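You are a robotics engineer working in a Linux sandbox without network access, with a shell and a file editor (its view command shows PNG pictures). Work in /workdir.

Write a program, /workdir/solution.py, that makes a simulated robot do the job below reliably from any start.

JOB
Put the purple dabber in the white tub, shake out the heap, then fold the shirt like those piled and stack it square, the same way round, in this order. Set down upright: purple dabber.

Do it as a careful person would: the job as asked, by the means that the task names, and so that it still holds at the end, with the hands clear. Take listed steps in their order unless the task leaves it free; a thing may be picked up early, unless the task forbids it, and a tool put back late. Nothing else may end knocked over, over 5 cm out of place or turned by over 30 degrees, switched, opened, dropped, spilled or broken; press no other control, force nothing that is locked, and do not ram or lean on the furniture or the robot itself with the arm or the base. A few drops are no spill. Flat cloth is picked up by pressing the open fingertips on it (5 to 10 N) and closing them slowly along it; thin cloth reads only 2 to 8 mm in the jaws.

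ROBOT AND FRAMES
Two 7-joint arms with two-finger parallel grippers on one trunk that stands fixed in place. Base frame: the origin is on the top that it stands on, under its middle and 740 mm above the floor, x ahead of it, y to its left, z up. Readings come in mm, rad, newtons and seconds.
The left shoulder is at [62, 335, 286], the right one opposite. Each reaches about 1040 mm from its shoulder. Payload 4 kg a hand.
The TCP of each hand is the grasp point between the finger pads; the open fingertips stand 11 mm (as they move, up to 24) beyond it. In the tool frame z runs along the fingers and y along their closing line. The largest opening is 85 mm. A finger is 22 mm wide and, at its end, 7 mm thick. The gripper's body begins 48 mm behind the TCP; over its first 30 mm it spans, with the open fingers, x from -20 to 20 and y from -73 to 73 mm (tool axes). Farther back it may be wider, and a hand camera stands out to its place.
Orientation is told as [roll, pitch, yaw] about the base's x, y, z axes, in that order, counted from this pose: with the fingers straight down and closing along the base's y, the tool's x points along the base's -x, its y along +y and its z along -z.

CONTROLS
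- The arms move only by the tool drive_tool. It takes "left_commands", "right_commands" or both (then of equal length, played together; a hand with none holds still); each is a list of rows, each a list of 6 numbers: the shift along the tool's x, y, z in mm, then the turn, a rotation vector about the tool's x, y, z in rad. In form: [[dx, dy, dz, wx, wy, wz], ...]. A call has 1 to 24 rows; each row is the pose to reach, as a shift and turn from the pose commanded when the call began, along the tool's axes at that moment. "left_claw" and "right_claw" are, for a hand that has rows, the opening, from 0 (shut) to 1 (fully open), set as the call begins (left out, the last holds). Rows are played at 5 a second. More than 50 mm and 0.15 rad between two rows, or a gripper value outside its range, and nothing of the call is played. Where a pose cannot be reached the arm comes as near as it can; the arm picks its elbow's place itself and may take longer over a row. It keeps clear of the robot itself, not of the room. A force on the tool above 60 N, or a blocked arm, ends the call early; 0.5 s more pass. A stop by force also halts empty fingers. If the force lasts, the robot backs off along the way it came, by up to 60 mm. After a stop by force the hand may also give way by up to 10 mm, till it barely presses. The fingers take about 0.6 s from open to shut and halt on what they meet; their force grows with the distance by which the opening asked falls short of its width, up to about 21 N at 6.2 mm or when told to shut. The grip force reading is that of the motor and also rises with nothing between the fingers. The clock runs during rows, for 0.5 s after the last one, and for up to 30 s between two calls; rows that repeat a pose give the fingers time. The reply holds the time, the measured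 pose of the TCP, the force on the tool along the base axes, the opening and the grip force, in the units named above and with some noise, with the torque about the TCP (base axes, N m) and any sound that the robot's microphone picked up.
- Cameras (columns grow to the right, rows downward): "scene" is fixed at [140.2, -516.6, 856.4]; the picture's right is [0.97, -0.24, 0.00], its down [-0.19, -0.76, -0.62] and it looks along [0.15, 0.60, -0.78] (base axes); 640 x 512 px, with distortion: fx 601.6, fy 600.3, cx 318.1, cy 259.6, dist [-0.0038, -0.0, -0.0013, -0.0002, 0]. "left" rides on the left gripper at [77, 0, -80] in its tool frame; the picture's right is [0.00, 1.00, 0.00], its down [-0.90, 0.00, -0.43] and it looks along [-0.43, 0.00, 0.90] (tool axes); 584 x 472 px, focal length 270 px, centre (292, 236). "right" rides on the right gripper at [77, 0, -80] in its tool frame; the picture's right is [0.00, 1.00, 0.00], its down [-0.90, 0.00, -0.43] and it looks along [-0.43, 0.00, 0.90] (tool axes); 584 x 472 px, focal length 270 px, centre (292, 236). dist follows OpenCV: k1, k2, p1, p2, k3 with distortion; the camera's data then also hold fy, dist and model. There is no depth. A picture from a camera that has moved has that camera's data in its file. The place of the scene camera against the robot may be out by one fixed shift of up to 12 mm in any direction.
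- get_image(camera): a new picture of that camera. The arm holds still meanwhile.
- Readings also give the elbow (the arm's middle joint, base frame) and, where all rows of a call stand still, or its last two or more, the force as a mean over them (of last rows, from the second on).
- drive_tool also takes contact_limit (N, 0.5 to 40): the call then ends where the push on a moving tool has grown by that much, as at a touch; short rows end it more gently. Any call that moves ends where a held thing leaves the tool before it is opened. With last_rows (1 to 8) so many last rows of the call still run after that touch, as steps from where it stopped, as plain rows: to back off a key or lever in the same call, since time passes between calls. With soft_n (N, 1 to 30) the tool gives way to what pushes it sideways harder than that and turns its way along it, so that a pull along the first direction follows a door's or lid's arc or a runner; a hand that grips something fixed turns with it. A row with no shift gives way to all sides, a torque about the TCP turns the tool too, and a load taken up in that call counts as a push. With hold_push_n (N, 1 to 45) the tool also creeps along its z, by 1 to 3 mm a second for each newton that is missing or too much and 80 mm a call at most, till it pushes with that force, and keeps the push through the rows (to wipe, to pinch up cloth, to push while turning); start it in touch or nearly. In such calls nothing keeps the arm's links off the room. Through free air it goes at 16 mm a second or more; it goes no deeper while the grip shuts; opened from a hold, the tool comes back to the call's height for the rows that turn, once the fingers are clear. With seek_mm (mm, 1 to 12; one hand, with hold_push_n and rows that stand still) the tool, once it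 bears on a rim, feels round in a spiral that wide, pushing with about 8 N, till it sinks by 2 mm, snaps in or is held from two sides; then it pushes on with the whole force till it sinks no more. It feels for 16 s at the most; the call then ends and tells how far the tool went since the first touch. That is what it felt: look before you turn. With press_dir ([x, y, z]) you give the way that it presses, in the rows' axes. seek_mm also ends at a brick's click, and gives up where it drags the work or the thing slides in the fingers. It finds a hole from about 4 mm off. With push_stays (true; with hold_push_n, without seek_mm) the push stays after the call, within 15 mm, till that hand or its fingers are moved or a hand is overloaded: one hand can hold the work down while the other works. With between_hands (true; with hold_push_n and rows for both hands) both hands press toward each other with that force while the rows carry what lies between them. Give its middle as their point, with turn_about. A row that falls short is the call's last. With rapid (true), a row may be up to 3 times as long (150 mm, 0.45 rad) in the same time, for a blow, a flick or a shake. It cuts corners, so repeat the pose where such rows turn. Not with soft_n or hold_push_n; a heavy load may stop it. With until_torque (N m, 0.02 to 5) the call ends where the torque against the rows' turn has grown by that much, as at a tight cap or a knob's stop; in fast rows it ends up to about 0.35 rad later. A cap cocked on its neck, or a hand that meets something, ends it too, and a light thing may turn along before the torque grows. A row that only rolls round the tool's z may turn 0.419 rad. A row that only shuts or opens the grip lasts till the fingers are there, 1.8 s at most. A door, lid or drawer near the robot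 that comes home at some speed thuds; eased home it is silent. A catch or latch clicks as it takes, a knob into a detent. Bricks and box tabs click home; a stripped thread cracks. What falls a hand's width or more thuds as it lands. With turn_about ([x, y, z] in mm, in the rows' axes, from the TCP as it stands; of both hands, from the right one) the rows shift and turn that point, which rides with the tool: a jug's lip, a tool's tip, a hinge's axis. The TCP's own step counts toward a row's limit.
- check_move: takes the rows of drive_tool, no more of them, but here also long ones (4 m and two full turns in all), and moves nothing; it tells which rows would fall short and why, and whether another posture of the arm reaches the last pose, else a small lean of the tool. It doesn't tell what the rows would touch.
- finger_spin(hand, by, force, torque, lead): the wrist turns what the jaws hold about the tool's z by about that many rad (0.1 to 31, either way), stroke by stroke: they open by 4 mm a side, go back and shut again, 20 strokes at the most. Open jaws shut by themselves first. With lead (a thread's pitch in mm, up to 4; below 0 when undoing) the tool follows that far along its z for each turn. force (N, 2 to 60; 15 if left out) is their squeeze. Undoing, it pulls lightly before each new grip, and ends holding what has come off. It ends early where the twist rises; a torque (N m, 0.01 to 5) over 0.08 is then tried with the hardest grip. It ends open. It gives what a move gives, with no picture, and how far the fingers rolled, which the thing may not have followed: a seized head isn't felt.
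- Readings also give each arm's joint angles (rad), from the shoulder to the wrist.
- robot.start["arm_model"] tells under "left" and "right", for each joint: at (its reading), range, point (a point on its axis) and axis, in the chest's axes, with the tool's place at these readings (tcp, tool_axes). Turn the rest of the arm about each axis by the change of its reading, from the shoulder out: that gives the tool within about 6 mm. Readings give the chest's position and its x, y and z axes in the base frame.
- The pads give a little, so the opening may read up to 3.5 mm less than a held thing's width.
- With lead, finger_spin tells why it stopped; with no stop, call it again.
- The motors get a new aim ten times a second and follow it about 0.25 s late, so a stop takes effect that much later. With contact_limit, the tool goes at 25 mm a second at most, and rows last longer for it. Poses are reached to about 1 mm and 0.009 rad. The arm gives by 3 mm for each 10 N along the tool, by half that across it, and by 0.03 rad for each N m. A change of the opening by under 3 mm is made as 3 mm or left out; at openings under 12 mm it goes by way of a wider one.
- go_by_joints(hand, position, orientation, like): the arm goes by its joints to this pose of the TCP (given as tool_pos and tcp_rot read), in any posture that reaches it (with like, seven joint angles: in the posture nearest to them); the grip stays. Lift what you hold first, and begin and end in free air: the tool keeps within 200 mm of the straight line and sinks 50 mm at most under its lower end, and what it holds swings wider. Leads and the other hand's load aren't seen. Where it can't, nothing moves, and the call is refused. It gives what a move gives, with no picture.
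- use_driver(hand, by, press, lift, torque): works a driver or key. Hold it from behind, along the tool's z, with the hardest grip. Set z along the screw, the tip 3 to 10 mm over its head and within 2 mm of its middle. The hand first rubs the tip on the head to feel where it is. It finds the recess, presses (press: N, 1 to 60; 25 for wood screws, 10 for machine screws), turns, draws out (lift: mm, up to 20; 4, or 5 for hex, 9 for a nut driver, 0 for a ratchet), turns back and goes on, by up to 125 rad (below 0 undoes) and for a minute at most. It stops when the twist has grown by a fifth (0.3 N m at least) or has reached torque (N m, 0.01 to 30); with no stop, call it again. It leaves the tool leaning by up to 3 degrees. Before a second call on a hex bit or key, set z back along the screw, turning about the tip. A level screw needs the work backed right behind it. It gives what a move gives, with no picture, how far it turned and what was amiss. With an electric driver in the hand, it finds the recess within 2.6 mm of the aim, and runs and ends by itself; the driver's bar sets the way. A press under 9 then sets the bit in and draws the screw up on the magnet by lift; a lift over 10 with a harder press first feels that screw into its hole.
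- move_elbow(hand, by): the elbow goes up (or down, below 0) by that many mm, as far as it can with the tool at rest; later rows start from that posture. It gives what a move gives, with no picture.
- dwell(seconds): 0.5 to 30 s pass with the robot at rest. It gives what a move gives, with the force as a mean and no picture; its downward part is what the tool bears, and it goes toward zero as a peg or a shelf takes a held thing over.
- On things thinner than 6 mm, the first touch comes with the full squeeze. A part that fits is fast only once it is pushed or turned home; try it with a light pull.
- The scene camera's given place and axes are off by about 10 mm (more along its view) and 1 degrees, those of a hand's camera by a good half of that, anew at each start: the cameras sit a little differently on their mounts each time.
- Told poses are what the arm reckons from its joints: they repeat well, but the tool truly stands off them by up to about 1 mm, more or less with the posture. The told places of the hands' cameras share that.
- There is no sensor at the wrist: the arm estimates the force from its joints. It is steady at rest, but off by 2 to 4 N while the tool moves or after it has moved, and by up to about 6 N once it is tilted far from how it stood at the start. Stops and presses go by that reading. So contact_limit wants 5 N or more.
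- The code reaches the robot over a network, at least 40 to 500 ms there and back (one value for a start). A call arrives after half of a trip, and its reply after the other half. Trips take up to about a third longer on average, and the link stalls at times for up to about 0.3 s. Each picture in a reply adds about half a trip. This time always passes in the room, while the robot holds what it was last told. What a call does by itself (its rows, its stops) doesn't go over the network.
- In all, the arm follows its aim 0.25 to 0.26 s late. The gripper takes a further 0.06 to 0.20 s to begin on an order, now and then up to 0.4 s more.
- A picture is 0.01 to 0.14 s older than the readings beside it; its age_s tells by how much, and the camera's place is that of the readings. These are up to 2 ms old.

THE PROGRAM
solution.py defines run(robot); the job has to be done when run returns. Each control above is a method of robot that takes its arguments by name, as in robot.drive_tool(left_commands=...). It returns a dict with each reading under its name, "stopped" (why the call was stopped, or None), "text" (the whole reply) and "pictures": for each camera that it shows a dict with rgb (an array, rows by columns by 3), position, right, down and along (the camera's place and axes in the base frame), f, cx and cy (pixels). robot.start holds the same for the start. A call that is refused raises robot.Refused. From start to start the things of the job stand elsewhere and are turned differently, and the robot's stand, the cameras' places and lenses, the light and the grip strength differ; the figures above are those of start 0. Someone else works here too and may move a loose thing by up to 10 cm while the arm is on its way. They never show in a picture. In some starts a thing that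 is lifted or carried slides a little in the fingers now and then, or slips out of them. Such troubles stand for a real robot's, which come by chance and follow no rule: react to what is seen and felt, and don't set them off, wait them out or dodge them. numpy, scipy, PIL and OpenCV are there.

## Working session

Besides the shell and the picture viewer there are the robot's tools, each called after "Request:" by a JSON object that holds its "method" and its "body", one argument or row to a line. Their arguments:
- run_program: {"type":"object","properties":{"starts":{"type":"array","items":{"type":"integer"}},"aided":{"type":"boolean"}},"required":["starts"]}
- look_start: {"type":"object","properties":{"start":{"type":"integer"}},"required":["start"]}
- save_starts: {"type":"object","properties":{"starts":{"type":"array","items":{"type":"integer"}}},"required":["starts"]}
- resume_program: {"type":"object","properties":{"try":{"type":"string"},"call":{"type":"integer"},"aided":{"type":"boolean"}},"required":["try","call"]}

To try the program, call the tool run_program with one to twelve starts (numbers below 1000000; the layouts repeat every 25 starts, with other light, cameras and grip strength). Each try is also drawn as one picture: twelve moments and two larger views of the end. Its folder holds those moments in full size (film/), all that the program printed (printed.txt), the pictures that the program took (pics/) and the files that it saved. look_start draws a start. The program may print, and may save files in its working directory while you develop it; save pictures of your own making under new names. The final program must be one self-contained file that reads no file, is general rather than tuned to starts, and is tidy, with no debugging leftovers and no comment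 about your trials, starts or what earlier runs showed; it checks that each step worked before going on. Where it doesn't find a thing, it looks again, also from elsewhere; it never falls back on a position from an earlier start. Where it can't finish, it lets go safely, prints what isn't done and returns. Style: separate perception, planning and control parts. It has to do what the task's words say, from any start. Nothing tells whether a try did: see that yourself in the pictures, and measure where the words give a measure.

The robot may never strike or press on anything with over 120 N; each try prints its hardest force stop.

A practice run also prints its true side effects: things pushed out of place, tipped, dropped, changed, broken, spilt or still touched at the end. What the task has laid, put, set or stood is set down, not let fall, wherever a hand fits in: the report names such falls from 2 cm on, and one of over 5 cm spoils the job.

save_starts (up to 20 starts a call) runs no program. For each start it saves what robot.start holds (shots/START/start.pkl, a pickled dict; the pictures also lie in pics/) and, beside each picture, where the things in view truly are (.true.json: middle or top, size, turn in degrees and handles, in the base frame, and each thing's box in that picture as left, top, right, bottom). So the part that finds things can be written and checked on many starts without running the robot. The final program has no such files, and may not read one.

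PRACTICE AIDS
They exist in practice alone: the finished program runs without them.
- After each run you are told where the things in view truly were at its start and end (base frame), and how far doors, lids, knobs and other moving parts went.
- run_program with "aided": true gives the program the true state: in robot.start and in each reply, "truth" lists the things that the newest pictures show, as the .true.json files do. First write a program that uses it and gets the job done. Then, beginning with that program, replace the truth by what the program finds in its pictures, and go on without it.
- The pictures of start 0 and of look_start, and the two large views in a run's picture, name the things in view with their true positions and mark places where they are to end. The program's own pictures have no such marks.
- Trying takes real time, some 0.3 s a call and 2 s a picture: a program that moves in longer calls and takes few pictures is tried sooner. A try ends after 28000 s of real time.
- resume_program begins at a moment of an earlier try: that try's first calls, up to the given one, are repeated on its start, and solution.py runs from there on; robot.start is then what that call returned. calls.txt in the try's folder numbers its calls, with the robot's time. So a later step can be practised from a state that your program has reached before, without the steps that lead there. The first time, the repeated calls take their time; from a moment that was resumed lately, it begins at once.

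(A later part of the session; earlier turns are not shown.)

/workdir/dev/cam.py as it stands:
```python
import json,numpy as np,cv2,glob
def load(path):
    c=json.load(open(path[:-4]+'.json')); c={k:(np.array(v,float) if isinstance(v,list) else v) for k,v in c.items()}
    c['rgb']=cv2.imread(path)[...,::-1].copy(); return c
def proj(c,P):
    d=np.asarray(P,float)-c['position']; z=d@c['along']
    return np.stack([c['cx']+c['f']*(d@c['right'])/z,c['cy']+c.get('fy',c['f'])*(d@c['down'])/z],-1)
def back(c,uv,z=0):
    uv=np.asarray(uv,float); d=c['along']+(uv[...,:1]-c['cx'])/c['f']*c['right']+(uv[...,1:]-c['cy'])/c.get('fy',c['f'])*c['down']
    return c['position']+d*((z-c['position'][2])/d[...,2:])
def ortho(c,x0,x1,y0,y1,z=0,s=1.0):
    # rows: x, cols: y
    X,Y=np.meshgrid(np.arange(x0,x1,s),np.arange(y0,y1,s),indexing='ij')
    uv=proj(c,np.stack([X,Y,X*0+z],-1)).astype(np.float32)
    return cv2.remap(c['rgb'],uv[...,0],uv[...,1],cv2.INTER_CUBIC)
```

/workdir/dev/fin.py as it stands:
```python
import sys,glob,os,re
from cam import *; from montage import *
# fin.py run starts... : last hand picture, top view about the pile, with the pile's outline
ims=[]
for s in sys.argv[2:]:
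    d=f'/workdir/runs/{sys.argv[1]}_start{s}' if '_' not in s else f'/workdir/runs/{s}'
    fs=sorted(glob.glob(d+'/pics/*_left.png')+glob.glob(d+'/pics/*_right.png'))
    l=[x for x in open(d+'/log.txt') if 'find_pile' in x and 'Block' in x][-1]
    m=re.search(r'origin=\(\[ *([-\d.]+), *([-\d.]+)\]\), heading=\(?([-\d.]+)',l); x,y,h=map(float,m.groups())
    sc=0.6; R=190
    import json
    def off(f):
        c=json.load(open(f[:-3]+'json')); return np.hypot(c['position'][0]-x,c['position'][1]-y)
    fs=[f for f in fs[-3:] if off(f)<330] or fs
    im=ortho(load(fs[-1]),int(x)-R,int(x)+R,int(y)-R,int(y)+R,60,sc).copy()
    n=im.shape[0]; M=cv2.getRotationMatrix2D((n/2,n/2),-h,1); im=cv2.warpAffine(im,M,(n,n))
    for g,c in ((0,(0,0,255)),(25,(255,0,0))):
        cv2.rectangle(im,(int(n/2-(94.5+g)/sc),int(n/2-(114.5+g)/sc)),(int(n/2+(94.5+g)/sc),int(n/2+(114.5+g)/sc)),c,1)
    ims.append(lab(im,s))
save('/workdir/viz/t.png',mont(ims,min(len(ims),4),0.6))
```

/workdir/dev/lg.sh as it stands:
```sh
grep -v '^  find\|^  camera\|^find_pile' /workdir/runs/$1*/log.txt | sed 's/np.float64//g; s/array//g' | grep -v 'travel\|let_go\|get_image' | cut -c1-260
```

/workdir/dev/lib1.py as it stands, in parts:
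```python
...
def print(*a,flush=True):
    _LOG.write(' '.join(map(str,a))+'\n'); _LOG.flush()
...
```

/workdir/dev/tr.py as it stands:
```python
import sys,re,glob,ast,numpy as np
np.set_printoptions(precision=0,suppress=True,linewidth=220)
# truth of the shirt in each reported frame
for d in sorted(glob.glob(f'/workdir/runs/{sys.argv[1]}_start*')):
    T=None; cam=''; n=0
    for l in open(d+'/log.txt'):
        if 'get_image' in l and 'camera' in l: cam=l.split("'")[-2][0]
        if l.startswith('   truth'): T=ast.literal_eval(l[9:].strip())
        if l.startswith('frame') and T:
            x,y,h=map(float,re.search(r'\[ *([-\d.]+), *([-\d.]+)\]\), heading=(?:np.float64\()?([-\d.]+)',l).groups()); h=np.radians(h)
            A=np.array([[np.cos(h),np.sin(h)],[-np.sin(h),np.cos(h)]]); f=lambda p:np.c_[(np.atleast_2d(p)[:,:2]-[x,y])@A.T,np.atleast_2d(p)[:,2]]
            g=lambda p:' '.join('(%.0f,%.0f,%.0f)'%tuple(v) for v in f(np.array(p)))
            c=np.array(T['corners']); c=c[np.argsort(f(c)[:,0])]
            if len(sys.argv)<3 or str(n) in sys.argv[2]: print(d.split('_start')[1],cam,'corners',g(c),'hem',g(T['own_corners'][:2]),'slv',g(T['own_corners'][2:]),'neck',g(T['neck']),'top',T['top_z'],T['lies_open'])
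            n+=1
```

Request:
{"method": "run_program", "body": {
  "starts": [104,110,112,114,120,121,122,123,113,116,107,109],
  "aided": true
}}

```text
start 104: the program ran to its end; ended at 256 s after 105 calls; force stops 0; side effects: none; picture: runs/031_start104/film.png
truly, at the start (base frame, mm): purple dabber middle [434.0, -284.0, 25.0], turned 106.0 degrees; dabber tub top [446.0, -738.0, 4.0], turned 68.0 degrees; yellow painting shirt middle [228.0, -641.0, 32.0], its own corners (two of the hem, then the upper outer ends) [[246.0, -595.0, 1.0], [243.0, -661.0, 1.0], [244.0, -727.0, 1.0], [189.0, -579.0, 1.0]], the middle of its top edge [235.0, -682.0, 34.0], 19% lying open; orange dabber middle [429.0, -698.0, 29.0], turned 68.0 degrees; folded blue painting shirt middle [348.0, -67.0, 35.0], turned 117.0 degrees; white tub middle [446.0, -738.0, 20.0], turned 68.0 degrees; folded red painting shirt middle [343.0, -66.0, 14.0], turned 116.0 degrees; shirt tray middle [346.0, -70.0, 7.0], turned 116.0 degrees
truly, at the end (base frame, mm): purple dabber middle [449.0, -748.0, 29.0], turned 69.0 degrees; dabber tub top [446.0, -738.0, 4.0], turned 68.0 degrees; yellow painting shirt middle [354.0, -66.0, 59.0], its own corners (two of the hem, then the upper outer ends) [[302.0, -122.0, 49.0], [289.0, -72.0, 57.0], [333.0, -90.0, 47.0], [308.0, -45.0, 58.0]], the middle of its top edge [250.0, -131.0, 45.0], 31% lying open

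start 110: the program ran to its end; ended at 437 s after 157 calls; force stops 0; side effects: none; picture: runs/031_start110/film.png
truly, at the start (base frame, mm): purple dabber middle [419.0, -97.0, 25.0], turned 75.0 degrees; dabber tub top [395.0, -623.0, 4.0], turned 120.0 degrees; yellow painting shirt middle [248.0, -492.0, 32.0], its own corners (two of the hem, then the upper outer ends) [[280.0, -455.0, 1.0], [255.0, -516.0, 1.0], [235.0, -579.0, 1.0], [231.0, -421.0, 1.0]], the middle of its top edge [241.0, -533.0, 34.0], 19% lying open; orange dabber middle [353.0, -611.0, 29.0], turned 120.0 degrees; white tub middle [395.0, -623.0, 20.0], turned 120.0 degrees; folded blue painting shirt middle [334.0, 129.0, 35.0], turned 96.0 degrees; folded red painting shirt middle [325.0, 124.0, 14.0], turned 95.0 degrees; shirt tray middle [331.0, 127.0, 7.0], turned 95.0 degrees
truly, at the end (base frame, mm): purple dabber middle [413.0, -628.0, 29.0], turned 60.0 degrees; dabber tub top [395.0, -623.0, 4.0], turned 120.0 degrees; yellow painting shirt middle [355.0, 127.0, 58.0], its own corners (two of the hem, then the upper outer ends) [[261.0, 85.0, 47.0], [277.0, 144.0, 47.0], [339.0, 99.0, 48.0], [322.0, 151.0, 64.0]], the middle of its top edge [241.0, 123.0, 47.0], 29% lying open; folded blue painting shirt middle [334.0, 129.0, 35.0], turned 96.0 degrees; folded red painting shirt middle [325.0, 124.0, 14.0], turned 95.0 degrees

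start 112: the program ran to its end; ended at 233 s after 99 calls; force stops 0; side effects: none; picture: runs/031_start112/film.png
truly, at the start (base frame, mm): purple dabber middle [413.0, 108.0, 25.0], turned 115.0 degrees; dabber tub top [415.0, -404.0, 4.0], turned 92.0 degrees; yellow painting shirt middle [257.0, -283.0, 32.0], its own corners (two of the hem, then the upper outer ends) [[258.0, -234.0, 1.0], [277.0, -296.0, 1.0], [302.0, -359.0, 1.0], [199.0, -239.0, 1.0]], the middle of its top edge [277.0, -319.0, 34.0], 19% lying open; white tub middle [415.0, -404.0, 20.0], turned 92.0 degrees; orange dabber middle [383.0, -374.0, 29.0], turned 92.0 degrees
truly, at the end (base frame, mm): purple dabber middle [427.0, -413.0, 29.0], turned 92.0 degrees; dabber tub top [415.0, -404.0, 4.0], turned 92.0 degrees; yellow painting shirt middle [323.0, 318.0, 60.0], its own corners (two of the hem, then the upper outer ends) [[249.0, 301.0, 47.0], [234.0, 334.0, 47.0], [320.0, 306.0, 63.0], [306.0, 277.0, 55.0]], the middle of its top edge [209.0, 291.0, 47.0], 28% lying open; folded blue painting shirt middle [308.0, 315.0, 35.0], turned 103.0 degrees; orange dabber middle [383.0, -374.0, 29.0], turned 92.0 degrees; folded red painting shirt middle [301.0, 307.0, 14.0], turned 102.0 degrees; white tub middle [415.0, -404.0, 20.0], turned 92.0 degrees; shirt tray middle [305.0, 313.0, 7.0], turned 102.0 degrees

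start 114: the program ran to its end; ended at 279 s after 110 calls; force stops 0; side effects: none; picture: runs/031_start114/film.png
truly, at the start (base frame, mm): purple dabber middle [346.0, 246.0, 25.0], turned 56.0 degrees; dabber tub top [329.0, -282.0, 4.0], turned 59.0 degrees; yellow painting shirt middle [106.0, -153.0, 32.0], its own corners (two of the hem, then the upper outer ends) [[105.0, -104.0, 1.0], [127.0, -166.0, 1.0], [153.0, -228.0, 1.0], [47.0, -110.0, 1.0]], the middle of its top edge [127.0, -189.0, 34.0], 19% lying open; white tub middle [329.0, -282.0, 20.0], turned 59.0 degrees; orange dabber middle [319.0, -240.0, 29.0], turned 59.0 degrees; folded blue painting shirt middle [282.0, 446.0, 35.0], turned 84.0 degrees
truly, at the end (base frame, mm): purple dabber middle [331.0, -303.0, 29.0], turned 12.0 degrees; dabber tub top [330.0, -282.0, 4.0], turned 59.0 degrees; yellow painting shirt middle [302.0, 449.0, 60.0], its own corners (two of the hem, then the upper outer ends) [[227.0, 450.0, 48.0], [238.0, 499.0, 51.0], [291.0, 432.0, 67.0], [264.0, 444.0, 50.0]], the middle of its top edge [185.0, 454.0, 47.0], 28% lying open; orange dabber middle [319.0, -240.0, 29.0], turned 59.0 degrees; white tub middle [330.0, -282.0, 20.0], turned 59.0 degrees; folded blue painting shirt middle [282.0, 447.0, 35.0], turned 84.0 degrees; folded red painting shirt middle [276.0, 451.0, 14.0], turned 83.0 degrees

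start 120: the program ran to its end; ended at 281 s after 102 calls; force stops 0; side effects: none; picture: runs/031_start120/film.png
truly, at the start (base frame, mm): purple dabber middle [415.0, 199.0, 25.0], turned 81.0 degrees; dabber tub top [459.0, -176.0, 4.0], turned 103.0 degrees; yellow painting shirt middle [220.0, -208.0, 32.0], its own corners (two of the hem, then the upper outer ends) [[254.0, -173.0, 1.0], [225.0, -232.0, 1.0], [200.0, -294.0, 1.0], [208.0, -136.0, 1.0]], the middle of its top edge [209.0, -249.0, 34.0], 19% lying open; white tub middle [459.0, -176.0, 20.0], turned 103.0 degrees; orange dabber middle [421.0, -153.0, 29.0], turned 103.0 degrees
truly, at the end (base frame, mm): purple dabber middle [471.0, -183.0, 29.0], turned 65.0 degrees; dabber tub top [459.0, -176.0, 4.0], turned 103.0 degrees; yellow painting shirt middle [321.0, 422.0, 59.0], its own corners (two of the hem, then the upper outer ends) [[236.0, 412.0, 53.0], [259.0, 449.0, 47.0], [306.0, 407.0, 47.0], [299.0, 456.0, 64.0]], the middle of its top edge [204.0, 432.0, 47.0], 30% lying open; folded blue painting shirt middle [307.0, 424.0, 35.0], turned 81.0 degrees; orange dabber middle [421.0, -153.0, 29.0], turned 103.0 degrees; white tub middle [459.0, -176.0, 20.0], turned 103.0 degrees; folded red painting shirt middle [301.0, 431.0, 14.0], turned 80.0 degrees; shirt tray middle [304.0, 423.0, 7.0], turned 81.0 degrees

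start 121: the program ran to its end; ended at 254 s after 103 calls; force stops 0; side effects: none; picture: runs/031_start121/film.png
truly, at the start (base frame, mm): purple dabber middle [459.0, 235.0, 25.0], turned 91.0 degrees; dabber tub top [432.0, -143.0, 4.0], turned 86.0 degrees; yellow painting shirt middle [195.0, -200.0, 32.0], its own corners (two of the hem, then the upper outer ends) [[228.0, -165.0, 1.0], [200.0, -224.0, 1.0], [176.0, -286.0, 1.0], [182.0, -128.0, 1.0]], the middle of its top edge [185.0, -241.0, 34.0], 19% lying open; white tub middle [432.0, -143.0, 20.0], turned 86.0 degrees; orange dabber middle [403.0, -110.0, 29.0], turned 86.0 degrees
truly, at the end (base frame, mm): purple dabber middle [438.0, -154.0, 29.0], turned 66.0 degrees; dabber tub top [432.0, -143.0, 4.0], turned 86.0 degrees; yellow painting shirt middle [330.0, 405.0, 58.0], its own corners (two of the hem, then the upper outer ends) [[212.0, 346.0, 48.0], [265.0, 417.0, 47.0], [333.0, 389.0, 51.0], [321.0, 417.0, 62.0]], the middle of its top edge [219.0, 399.0, 53.0], 29% lying open; folded blue painting shirt middle [308.0, 401.0, 35.0], turned 92.0 degrees; folded red painting shirt middle [299.0, 399.0, 14.0], turned 91.0 degrees; shirt tray middle [305.0, 399.0, 7.0], turned 91.0 degrees; white tub middle [432.0, -143.0, 20.0], turned 86.0 degrees; orange dabber middle [403.0, -110.0, 29.0], turned 86.0 degrees

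start 122: the program ran to its end; ended at 319 s after 106 calls; force stops 0; side effects: none; picture: runs/031_start122/film.png
truly, at the start (base frame, mm): purple dabber middle [391.0, 259.0, 25.0], turned 74.0 degrees; dabber tub top [407.0, -197.0, 4.0], turned 88.0 degrees; yellow painting shirt middle [203.0, -142.0, 32.0], its own corners (two of the hem, then the upper outer ends) [[207.0, -93.0, 1.0], [222.0, -157.0, 1.0], [243.0, -220.0, 1.0], [148.0, -94.0, 1.0]], the middle of its top edge [221.0, -179.0, 34.0], 19% lying open; orange dabber middle [377.0, -165.0, 29.0], turned 88.0 degrees; white tub middle [407.0, -197.0, 20.0], turned 88.0 degrees; folded blue painting shirt middle [325.0, 460.0, 35.0], turned 105.0 degrees
truly, at the end (base frame, mm): purple dabber middle [416.0, -207.0, 29.0], turned 57.0 degrees; dabber tub top [407.0, -197.0, 4.0], turned 88.0 degrees; yellow painting shirt middle [333.0, 467.0, 60.0], its own corners (two of the hem, then the upper outer ends) [[270.0, 414.0, 47.0], [257.0, 475.0, 49.0], [330.0, 446.0, 52.0], [306.0, 482.0, 56.0]], the middle of its top edge [222.0, 436.0, 47.0], 29% lying open; orange dabber middle [377.0, -165.0, 29.0], turned 88.0 degrees; white tub middle [407.0, -197.0, 20.0], turned 88.0 degrees; folded blue painting shirt middle [325.0, 460.0, 35.0], turned 105.0 degrees; folded red painting shirt middle [318.0, 453.0, 14.0], turned 104.0 degrees

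start 123: the program ran to its end; ended at 260 s after 103 calls; force stops 0; side effects: none; picture: runs/031_start123/film.png
truly, at the start (base frame, mm): purple dabber middle [432.0, 244.0, 25.0], turned 87.0 degrees; dabber tub top [332.0, -339.0, 4.0], turned 75.0 degrees; yellow painting shirt middle [204.0, -205.0, 32.0], its own corners (two of the hem, then the upper outer ends) [[214.0, -157.0, 1.0], [221.0, -223.0, 1.0], [233.0, -288.0, 1.0], [156.0, -150.0, 1.0]], the middle of its top edge [217.0, -245.0, 34.0], 19% lying open; white tub middle [332.0, -339.0, 20.0], turned 75.0 degrees; orange dabber middle [310.0, -301.0, 29.0], turned 75.0 degrees
truly, at the end (base frame, mm): purple dabber middle [344.0, -360.0, 29.0], turned 57.0 degrees; dabber tub top [332.0, -339.0, 4.0], turned 75.0 degrees; yellow painting shirt middle [394.0, 438.0, 57.0], its own corners (two of the hem, then the upper outer ends) [[313.0, 380.0, 47.0], [328.0, 439.0, 50.0], [380.0, 418.0, 47.0], [364.0, 469.0, 57.0]], the middle of its top edge [282.0, 397.0, 48.0], 30% lying open; orange dabber middle [310.0, -301.0, 29.0], turned 75.0 degrees; folded blue painting shirt middle [377.0, 433.0, 35.0], turned 103.0 degrees; white tub middle [332.0, -339.0, 20.0], turned 75.0 degrees; folded red painting shirt middle [369.0, 425.0, 14.0], turned 102.0 degrees; shirt tray middle [374.0, 431.0, 7.0], turned 102.0 degrees

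start 113: the program ran to its end; ended at 314 s after 104 calls; force stops 0; side effects: none; picture: runs/031_start113/film.png
truly, at the start (base frame, mm): purple dabber middle [451.0, 278.0, 25.0], turned 86.0 degrees; dabber tub top [445.0, -89.0, 4.0], turned 74.0 degrees; yellow painting shirt middle [220.0, -171.0, 32.0], its own corners (two of the hem, then the upper outer ends) [[231.0, -124.0, 1.0], [237.0, -189.0, 1.0], [248.0, -255.0, 1.0], [173.0, -116.0, 1.0]], the middle of its top edge [233.0, -211.0, 34.0], 19% lying open; orange dabber middle [424.0, -50.0, 29.0], turned 74.0 degrees; white tub middle [445.0, -89.0, 20.0], turned 74.0 degrees; folded blue painting shirt middle [334.0, 460.0, 35.0], turned 79.0 degrees; folded red painting shirt middle [328.0, 466.0, 14.0], turned 78.0 degrees; shirt tray middle [330.0, 459.0, 7.0], turned 79.0 degrees
truly, at the end (base frame, mm): purple dabber middle [450.0, -103.0, 29.0], turned 55.0 degrees; dabber tub top [445.0, -91.0, 4.0], turned 75.0 degrees; yellow painting shirt middle [358.0, 459.0, 56.0], its own corners (two of the hem, then the upper outer ends) [[264.0, 438.0, 47.0], [310.0, 496.0, 49.0], [349.0, 444.0, 47.0], [331.0, 469.0, 61.0]], the middle of its top edge [237.0, 481.0, 47.0], 31% lying open; folded blue painting shirt middle [334.0, 460.0, 35.0], turned 79.0 degrees; folded red painting shirt middle [328.0, 466.0, 14.0], turned 78.0 degrees

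start 116: the program ran to its end; ended at 354 s after 144 calls; force stops 0; side effects: none; picture: runs/031_start116/film.png
truly, at the start (base frame, mm): purple dabber middle [442.0, 209.0, 25.0], turned 50.0 degrees; dabber tub top [479.0, -259.0, 4.0], turned 93.0 degrees; yellow painting shirt middle [218.0, -165.0, 32.0], its own corners (two of the hem, then the upper outer ends) [[215.0, -116.0, 1.0], [239.0, -177.0, 1.0], [267.0, -238.0, 1.0], [157.0, -125.0, 1.0]], the middle of its top edge [241.0, -200.0, 34.0], 19% lying open; orange dabber middle [447.0, -230.0, 29.0], turned 93.0 degrees; white tub middle [479.0, -259.0, 20.0], turned 93.0 degrees
truly, at the end (base frame, mm): purple dabber middle [489.0, -269.0, 29.0], turned 27.0 degrees; dabber tub top [479.0, -259.0, 4.0], turned 93.0 degrees; yellow painting shirt middle [394.0, 434.0, 58.0], its own corners (two of the hem, then the upper outer ends) [[303.0, 405.0, 53.0], [301.0, 470.0, 47.0], [385.0, 397.0, 47.0], [370.0, 451.0, 60.0]], the middle of its top edge [285.0, 446.0, 54.0], 27% lying open; orange dabber middle [447.0, -230.0, 29.0], turned 93.0 degrees; folded blue painting shirt middle [382.0, 431.0, 35.0], turned 87.0 degrees; white tub middle [479.0, -259.0, 20.0], turned 93.0 degrees; folded red painting shirt middle [375.0, 433.0, 14.0], turned 86.0 degrees; shirt tray middle [379.0, 429.0, 7.0], turned 87.0 degrees

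start 107: the program ran to its end; ended at 256 s after 110 calls; force stops 0; side effects: none; picture: runs/031_start107/film.png
truly, at the start (base frame, mm): purple dabber middle [359.0, 256.0, 25.0], turned 73.0 degrees; dabber tub top [396.0, -224.0, 4.0], turned 78.0 degrees; yellow painting shirt middle [165.0, -172.0, 32.0], its own corners (two of the hem, then the upper outer ends) [[169.0, -123.0, 1.0], [184.0, -187.0, 1.0], [204.0, -251.0, 1.0], [110.0, -123.0, 1.0]], the middle of its top edge [183.0, -209.0, 34.0], 19% lying open; white tub middle [396.0, -224.0, 20.0], turned 78.0 degrees; orange dabber middle [373.0, -187.0, 29.0], turned 78.0 degrees
truly, at the end (base frame, mm): purple dabber middle [407.0, -240.0, 29.0], turned 47.0 degrees; dabber tub top [396.0, -224.0, 4.0], turned 78.0 degrees; yellow painting shirt middle [299.0, 476.0, 58.0], its own corners (two of the hem, then the upper outer ends) [[195.0, 444.0, 47.0], [238.0, 493.0, 47.0], [312.0, 487.0, 54.0], [263.0, 480.0, 61.0]], the middle of its top edge [187.0, 497.0, 49.0], 30% lying open; orange dabber middle [373.0, -187.0, 29.0], turned 78.0 degrees; white tub middle [396.0, -224.0, 20.0], turned 78.0 degrees; folded blue painting shirt middle [283.0, 477.0, 35.0], turned 82.0 degrees

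start 109: the program ran to its end; ended at 329 s after 111 calls; force stops 0; side effects: none; picture: runs/031_start109/film.png
truly, at the start (base frame, mm): purple dabber middle [385.0, 222.0, 25.0], turned 86.0 degrees; dabber tub top [399.0, -280.0, 4.0], turned 56.0 degrees; yellow painting shirt middle [198.0, -91.0, 32.0], its own corners (two of the hem, then the upper outer ends) [[214.0, -45.0, 1.0], [212.0, -110.0, 1.0], [215.0, -177.0, 1.0], [157.0, -30.0, 1.0]], the middle of its top edge [205.0, -132.0, 34.0], 19% lying open; orange dabber middle [390.0, -237.0, 29.0], turned 56.0 degrees; white tub middle [399.0, -280.0, 20.0], turned 56.0 degrees
truly, at the end (base frame, mm): purple dabber middle [400.0, -296.0, 29.0], turned 68.0 degrees; dabber tub top [399.0, -280.0, 4.0], turned 56.0 degrees; yellow painting shirt middle [342.0, 429.0, 56.0], its own corners (two of the hem, then the upper outer ends) [[256.0, 382.0, 49.0], [265.0, 441.0, 47.0], [327.0, 424.0, 47.0], [321.0, 447.0, 63.0]], the middle of its top edge [226.0, 413.0, 47.0], 30% lying open; orange dabber middle [390.0, -237.0, 29.0], turned 56.0 degrees; white tub middle [399.0, -280.0, 20.0], turned 56.0 degrees; folded blue painting shirt middle [316.0, 421.0, 35.0], turned 97.0 degrees; shirt tray middle [313.0, 419.0, 7.0], turned 97.0 degrees
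```

```bash
cd /workdir/dev; python3 fin.py 031 104 110 112 114 120 121 122 123 113 116 107 109; python3 tr.py 031 12345; grep -a 'trouble\|packet_error' ../runs/031*/log.txt | cut -c12-; cat ../runs/031*/printed.txt
```

```text
104 r corners (8,162,19) (21,-157,11) (169,189,18) (178,-171,9) hem (164,153,4) (150,-115,2) slv (117,-179,1) (119,182,1) neck (226,-3,2) top 31 0.51
104 l corners (-2,86,66) (7,-86,68) (205,108,48) (217,-96,49) hem (175,27,49) (165,-23,57) slv (133,12,47) (136,-39,58) neck (226,12,45) top 90 0.31
107 r corners (3,-164,19) (11,163,22) (153,-198,16) (191,148,11) hem (190,142,2) (173,-139,8) slv (115,-168,7) (112,202,1) neck (216,-11,6) top 31 0.5
107 l corners (1,-105,59) (3,94,71) (198,-82,53) (206,89,67) hem (198,42,47) (161,-11,47) slv (87,-14,54) (135,-1,61) neck (213,-9,49) top 82 0.3
109 r corners (6,166,22) (8,-155,13) (148,198,15) (162,-182,13) hem (181,151,11) (162,-136,2) slv (99,-183,4) (113,177,1) neck (213,-4,2) top 29 0.5
109 l corners (-13,-95,55) (-1,95,62) (195,-98,69) (196,95,62) hem (182,32,49) (165,-25,47) slv (106,1,47) (109,-23,63) neck (208,-3,47) top 79 0.3
110 l corners (9,-155,22) (10,166,8) (147,-197,25) (157,192,33) hem (191,158,10) (176,-146,3) slv (130,-167,1) (126,183,1) neck (215,-8,2) top 35 0.5
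110 l corners (-2,-81,57) (6,96,69) (198,-100,57) (201,99,59) hem (194,35,47) (173,-23,47) slv (115,28,48) (127,-25,64) neck (210,-5,47) top 91 0.29
112 l corners (3,-148,11) (7,164,18) (151,-196,9) (170,202,23) hem (185,160,2) (178,-133,4) slv (122,-169,7) (133,195,9) neck (218,-2,2) top 28 0.51
112 l corners (-0,-84,61) (5,79,70) (203,-97,69) (213,85,58) hem (177,-4,47) (183,-39,47) slv (107,9,63) (128,34,55) neck (218,-4,47) top 85 0.28
113 r corners (7,-159,18) (10,164,13) (149,195,15) (169,-172,14) hem (164,146,12) (167,-143,2) slv (108,-197,1) (120,175,1) neck (225,-4,2) top 34 0.51
113 l corners (-10,-100,40) (-6,95,70) (190,-100,52) (205,88,72) hem (181,35,47) (144,-30,49) slv (98,15,47) (119,-6,61) neck (214,-4,47) top 80 0.31
114 l corners (-2,-146,19) (3,169,18) (153,-188,13) (162,192,8) hem (148,147,9) (155,-138,2) slv (105,-173,1) (113,185,10) neck (214,-3,2) top 30 0.5
114 l corners (-8,-90,61) (-7,66,78) (201,-93,68) (207,89,58) hem (171,2,48) (163,-48,51) slv (106,16,67) (134,6,50) neck (213,1,47) top 90 0.28
116 l corners (12,157,21) (13,-161,21) (199,-142,21) (201,151,8) hem (201,151,8) (195,-145,11) slv (98,-198,1) (124,203,1) neck (210,-18,7) top 33 0.5
116 l corners (5,90,67) (12,-76,79) (211,91,55) (216,-89,49) hem (196,30,53) (199,-35,47) slv (114,37,47) (129,-17,60) neck (214,-11,54) top 91 0.27
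120 r corners (5,171,16) (8,-149,11) (155,-178,7) (161,196,14) hem (182,166,3) (165,-120,1) slv (94,-168,1) (113,204,1) neck (215,-1,2) top 30 0.51
120 l corners (-3,86,68) (6,-96,46) (202,103,59) (212,-79,60) hem (182,23,53) (164,-17,47) slv (112,18,47) (126,-29,64) neck (216,8,47) top 87 0.3
121 l corners (5,-167,20) (11,160,13) (152,-194,11) (211,141,12) hem (204,145,5) (172,-140,4) slv (100,-187,7) (106,203,1) neck (209,-5,8) top 30 0.52
121 l corners (-6,-97,67) (-1,87,72) (197,-83,47) (212,93,51) hem (212,51,48) (156,-18,47) slv (90,12,51) (100,-16,62) neck (203,-2,53) top 87 0.29
122 l corners (2,-147,8) (14,165,16) (139,220,4) (157,-193,13) hem (181,156,12) (162,-125,2) slv (110,-176,4) (126,220,7) neck (220,-7,2) top 27 0.52
122 l corners (6,89,59) (15,-80,70) (208,95,63) (214,-86,59) hem (181,32,47) (177,-30,49) slv (114,18,52) (128,-23,56) neck (221,-2,47) top 94 0.29
123 l corners (3,161,24) (3,-158,19) (164,-188,14) (191,142,10) hem (183,138,16) (155,-124,4) slv (128,-154,1) (94,208,1) neck (216,0,2) top 31 0.51
123 l corners (-3,92,68) (7,-100,42) (195,103,52) (204,-84,49) hem (190,36,47) (161,-18,50) slv (116,15,47) (119,-39,57) neck (216,12,48) top 82 0.3
_start104/log.txt:packet_error -6.538573438795638
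_start107/log.txt:packet_error -1.9958351716747984
_start109/log.txt:trouble the dabber is not under the hand
_start109/log.txt:packet_error -3.128033058273502
_start110/log.txt:trouble an arm fell short of its pose
_start110/log.txt:trouble an arm fell short of its pose
_start110/log.txt:packet_error -4.677342196573676
_start112/log.txt:packet_error -6.473160836634364
_start113/log.txt:packet_error -3.528303233088792
_start114/log.txt:packet_error -6.568096186768258
_start116/log.txt:trouble the dabber is not under the hand
_start116/log.txt:packet_error -6.99247839423127
_start120/log.txt:packet_error -6.23372998220043
_start121/log.txt:packet_error -6.441650084177468
_start122/log.txt:packet_error -6.58501633192941
_start123/log.txt:packet_error -3.299150157344087
```

View /workdir/viz/t.png

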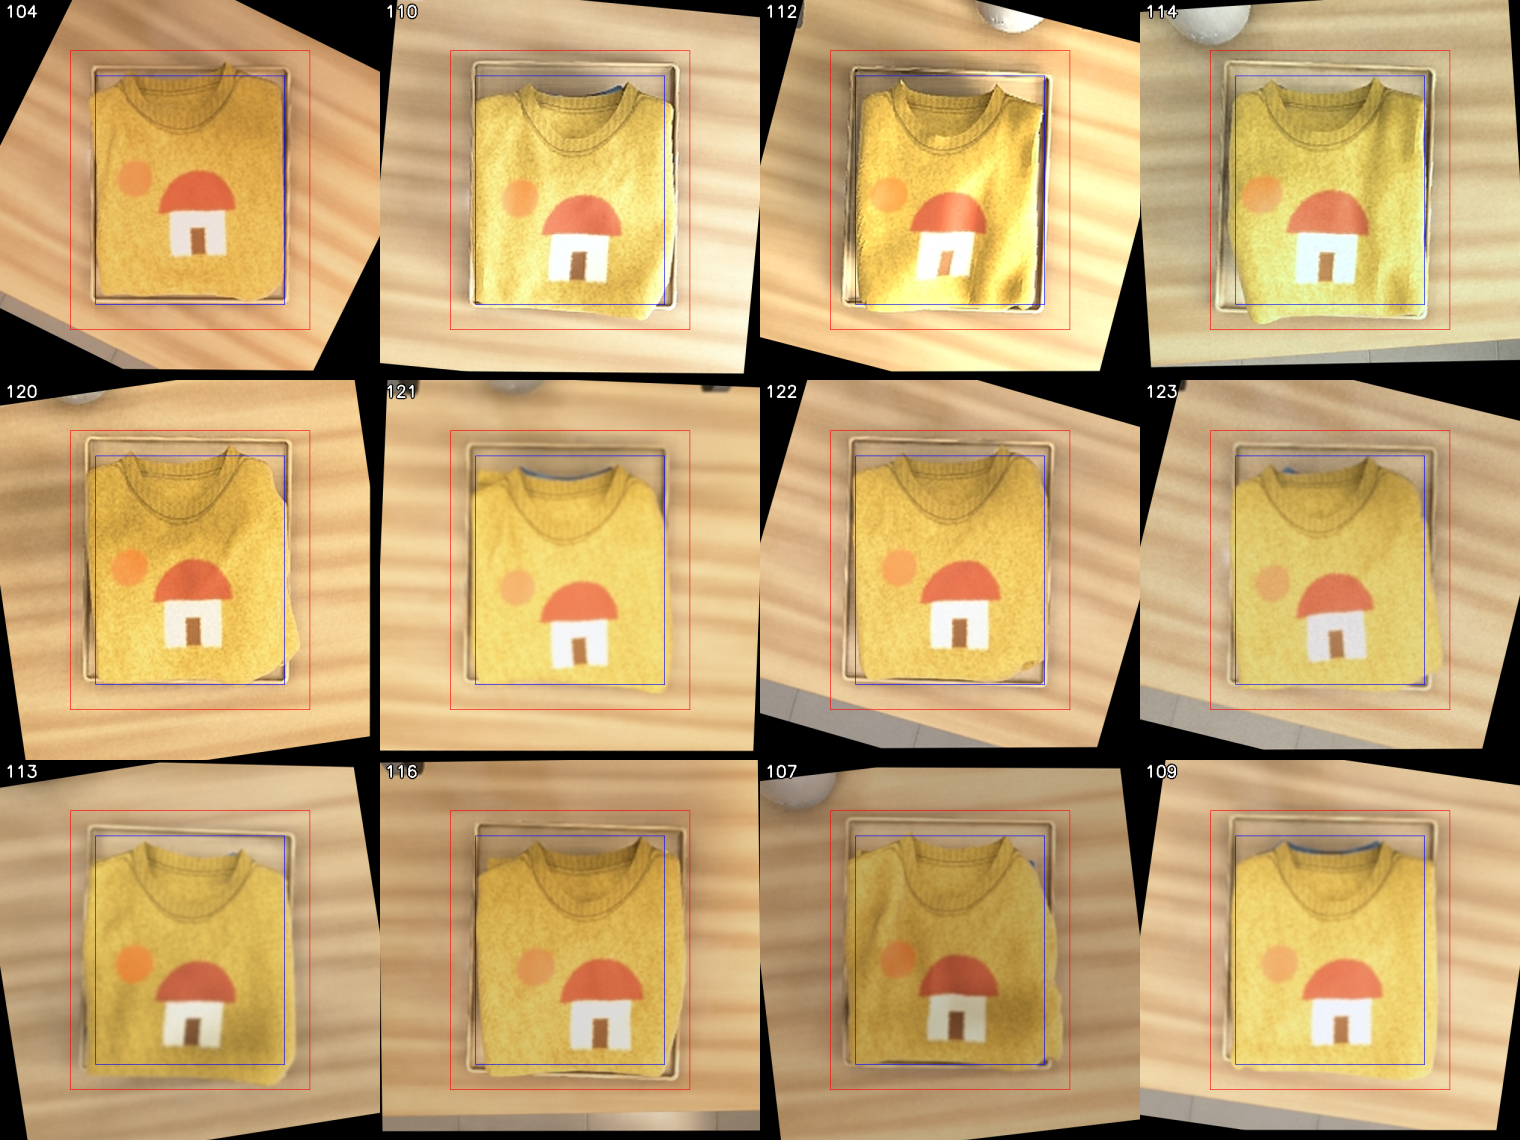

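```bash
cd /workdir; grep -a '   truth' runs/031_start113/log.txt | tail -1; python3 - <<'E'
import json,glob
for f in glob.glob('/workdir/shots/13/pics/*.true.json'):
    d=json.load(open(f)); d=d if isinstance(d,list) else d.get('things',d)
    for t in d:
        if 'folded' in t['name']: print(t)
E
bash dev/lg.sh 031_start110 | grep -v 'truth\|sides\|ends' | sed -n '/plan_half/,$p' | cut -c1-230 | head -70
```

```text
   truth {'centre': [358, 459, 56], 'corners': [[473, 541, 40], [276, 572, 52], [232, 389, 72], [439, 349, 70]], 'top_z': 80, 'own_corners': [[264, 438, 47], [310, 496, 49], [349, 444, 47], [331, 469, 61]], 'lies_open': 0.31, 'neck': [237, 481, 47]}
{'name': 'folded blue painting shirt', 'centre': [334.0, 460.0, 35.0], 'size': [189.0, 229.0, 21.0], 'yaw': 79.0, 'tilt': 0, 'foot_top_z': [25.0, 46.0], 'box': [479, 404, 644, 520]}
{'name': 'folded red painting shirt', 'centre': [328.0, 466.0, 14.0], 'size': [189.0, 229.0, 21.0], 'yaw': 78.0, 'tilt': 0, 'foot_top_z': [2.0, 26.0], 'box': [475, 410, 540, 520]}
{'name': 'folded blue painting shirt', 'centre': [334.0, 460.0, 35.0], 'size': [189.0, 229.0, 21.0], 'yaw': 79.0, 'tilt': 0, 'foot_top_z': [25.0, 46.0]}
{'name': 'folded red painting shirt', 'centre': [328.0, 466.0, 14.0], 'size': [189.0, 229.0, 21.0], 'yaw': 78.0, 'tilt': 0, 'foot_top_z': [2.0, 26.0]}
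{'name': 'folded blue painting shirt', 'centre': [334.0, 460.0, 35.0], 'size': [189.0, 229.0, 21.0], 'yaw': 79.0, 'tilt': 0, 'foot_top_z': [25.0, 46.0], 'box': [421, 0, 584, 214]}
{'name': 'folded red painting shirt', 'centre': [328.0, 466.0, 14.0], 'size': [189.0, 229.0, 21.0], 'yaw': 78.0, 'tilt': 0, 'foot_top_z': [2.0, 26.0], 'box': [413, 0, 490, 187]}
  plan_half_fold 9.4s -> 14.5 Hold(side=-1, turns=([-180.,    0.])) Frame(origin=([270., -20.]), heading=-90) 
#118 pinch<fold_in_half<fold_and_stack t=334.6 (1946s cpu 33) L(332 -78 25) w38.7 F(-0 3 6) e7 R(332 -352 25) w38.4 F(1 1 12) e21  
#119 set_jaws<pinch<fold_in_half t=337.1 (1959s cpu 33) L(332 -80 26) w3.5 F(0 1 11) e6 R(331 -352 26) w3.5 F(0 0 14) e20  
#120 follow<carry<fold_in_half t=340.8 (1979s cpu 33) L(501 -78 314) w3.5 F(0 -0 -0) e2 R(501 -354 314) w3.5 F(1 1 -0) e44  
#121 follow<carry<fold_in_half t=344.1 (1995s cpu 33) L(444 -205 313) w3.5 F(-0 1 -0) e21 R(188 -294 314) w3.5 F(2 -0 0) e42  
#122 follow<carry<fold_in_half t=347.2 (2015s cpu 33) L(405 -158 149) w3.5 F(0 0 2) e43 R(134 -160 148) w3.5 F(-1 -0 2) e43  
#123 follow<carry<fold_in_half t=349.6 (2036s cpu 33) L(406 -10 40) w3.5 F(1 -2 -0) e78 R(133 -8 37) w3.5 F(-1 0 1) e81  
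#124 raise_elbows<follow<carry<fold_in_half t=351.2 (2045s cpu 33) L(406 -10 40) w3.5 F(-0 -2 -0) e51 R(133 -8 37) w3.5 F(-0 -0 1) e81  
#125 raise_elbows<follow<carry<fold_in_half t=352.8 (2053s cpu 33) L(406 -10 39) w3.5 F(0 -2 -0) e51 R(133 -8 37) w3.5 F(-1 2 -1) e51  
frame Frame(origin=([266.,  -3.]), heading=(-89.54261882509202)) area 74818 cut False roof [ 94. -14.]
#137 pinch<stack<fold_and_stack t=378.1 (2086s cpu 34) L(361 -20 28) w40.0 F(-1 0 6) e42 R(363 -172 28) w40.0 F(-1 0 13) e80  
#138 set_jaws<pinch<stack t=384.0 (2125s cpu 34) L(362 -20 29) w6.1 F(0 1 10) e44 R(364 -172 30) w6.7 F(-1 -0 17) e79  
#139 follow<carry<stack t=387.5 (2146s cpu 34) L(178 -17 315) w4.8 F(0 -1 -1) e4 R(178 -172 314) w6.1 F(-1 0 1) e50  
#140 follow<carry<stack t=391.9 (2170s cpu 34) L(437 123 385) w4.0 F(-1 2 2) e47 R(289 84 383) w4.8 F(0 -0 -0) e69  
#141 raise_elbows<follow<carry<stack t=393.4 (2176s cpu 34) L(436 123 385) w4.0 F(-0 2 2) e47 R(290 84 384) w4.8 F(2 0 -1) e55  
#142 follow<carry<stack t=397.9 (2214s cpu 34) L(429 218 220) w4.0 F(0 0 -0) e63 R(278 188 218) w4.8 F(-0 1 -0) e74  
#143 raise_elbows<follow<carry<stack t=399.4 (2234s cpu 34) L(429 218 220) w4.0 F(0 0 -0) e63 R(279 188 219) w4.8 F(1 -2 -0) e51  
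#144 follow<carry<stack t=402.6 (2272s cpu 34) L(445 45 86) w4.0 F(-0 2 1) e82 R(294 27 84) w4.8 F(1 1 1) e85  
#145 raise_elbows<follow<carry<stack t=404.2 (2289s cpu 34) L(445 45 87) w4.0 F(-0 2 1) e40 R(294 27 84) w4.8 F(1 2 2) e85  
#146 raise_elbows<follow<carry<stack t=406.4 (2308s cpu 34) L(445 45 87) w4.0 F(-0 2 1) e40 R(294 27 84) w4.8 F(0 1 1) e57  
frame Frame(origin=([451., 138.]), heading=185.46645545959473) area 42866 cut False roof [ 86. -11.]
packet_error -4.677342196573676
#156 swing_to<go_home<run<run t=432.0 (2341s cpu 35) L(399 300 420) w85.1 F(1 -2 1) e4 R(332 -621 227) w85.1 F(0 3 0) e56  
#157 swing_to<go_home<run<run t=437.0 (2346s cpu 35) L(399 300 420) w85.1 F(1 -2 1) e3 R(400 -300 420) w85.1 F(0 0 -2) e2  
```

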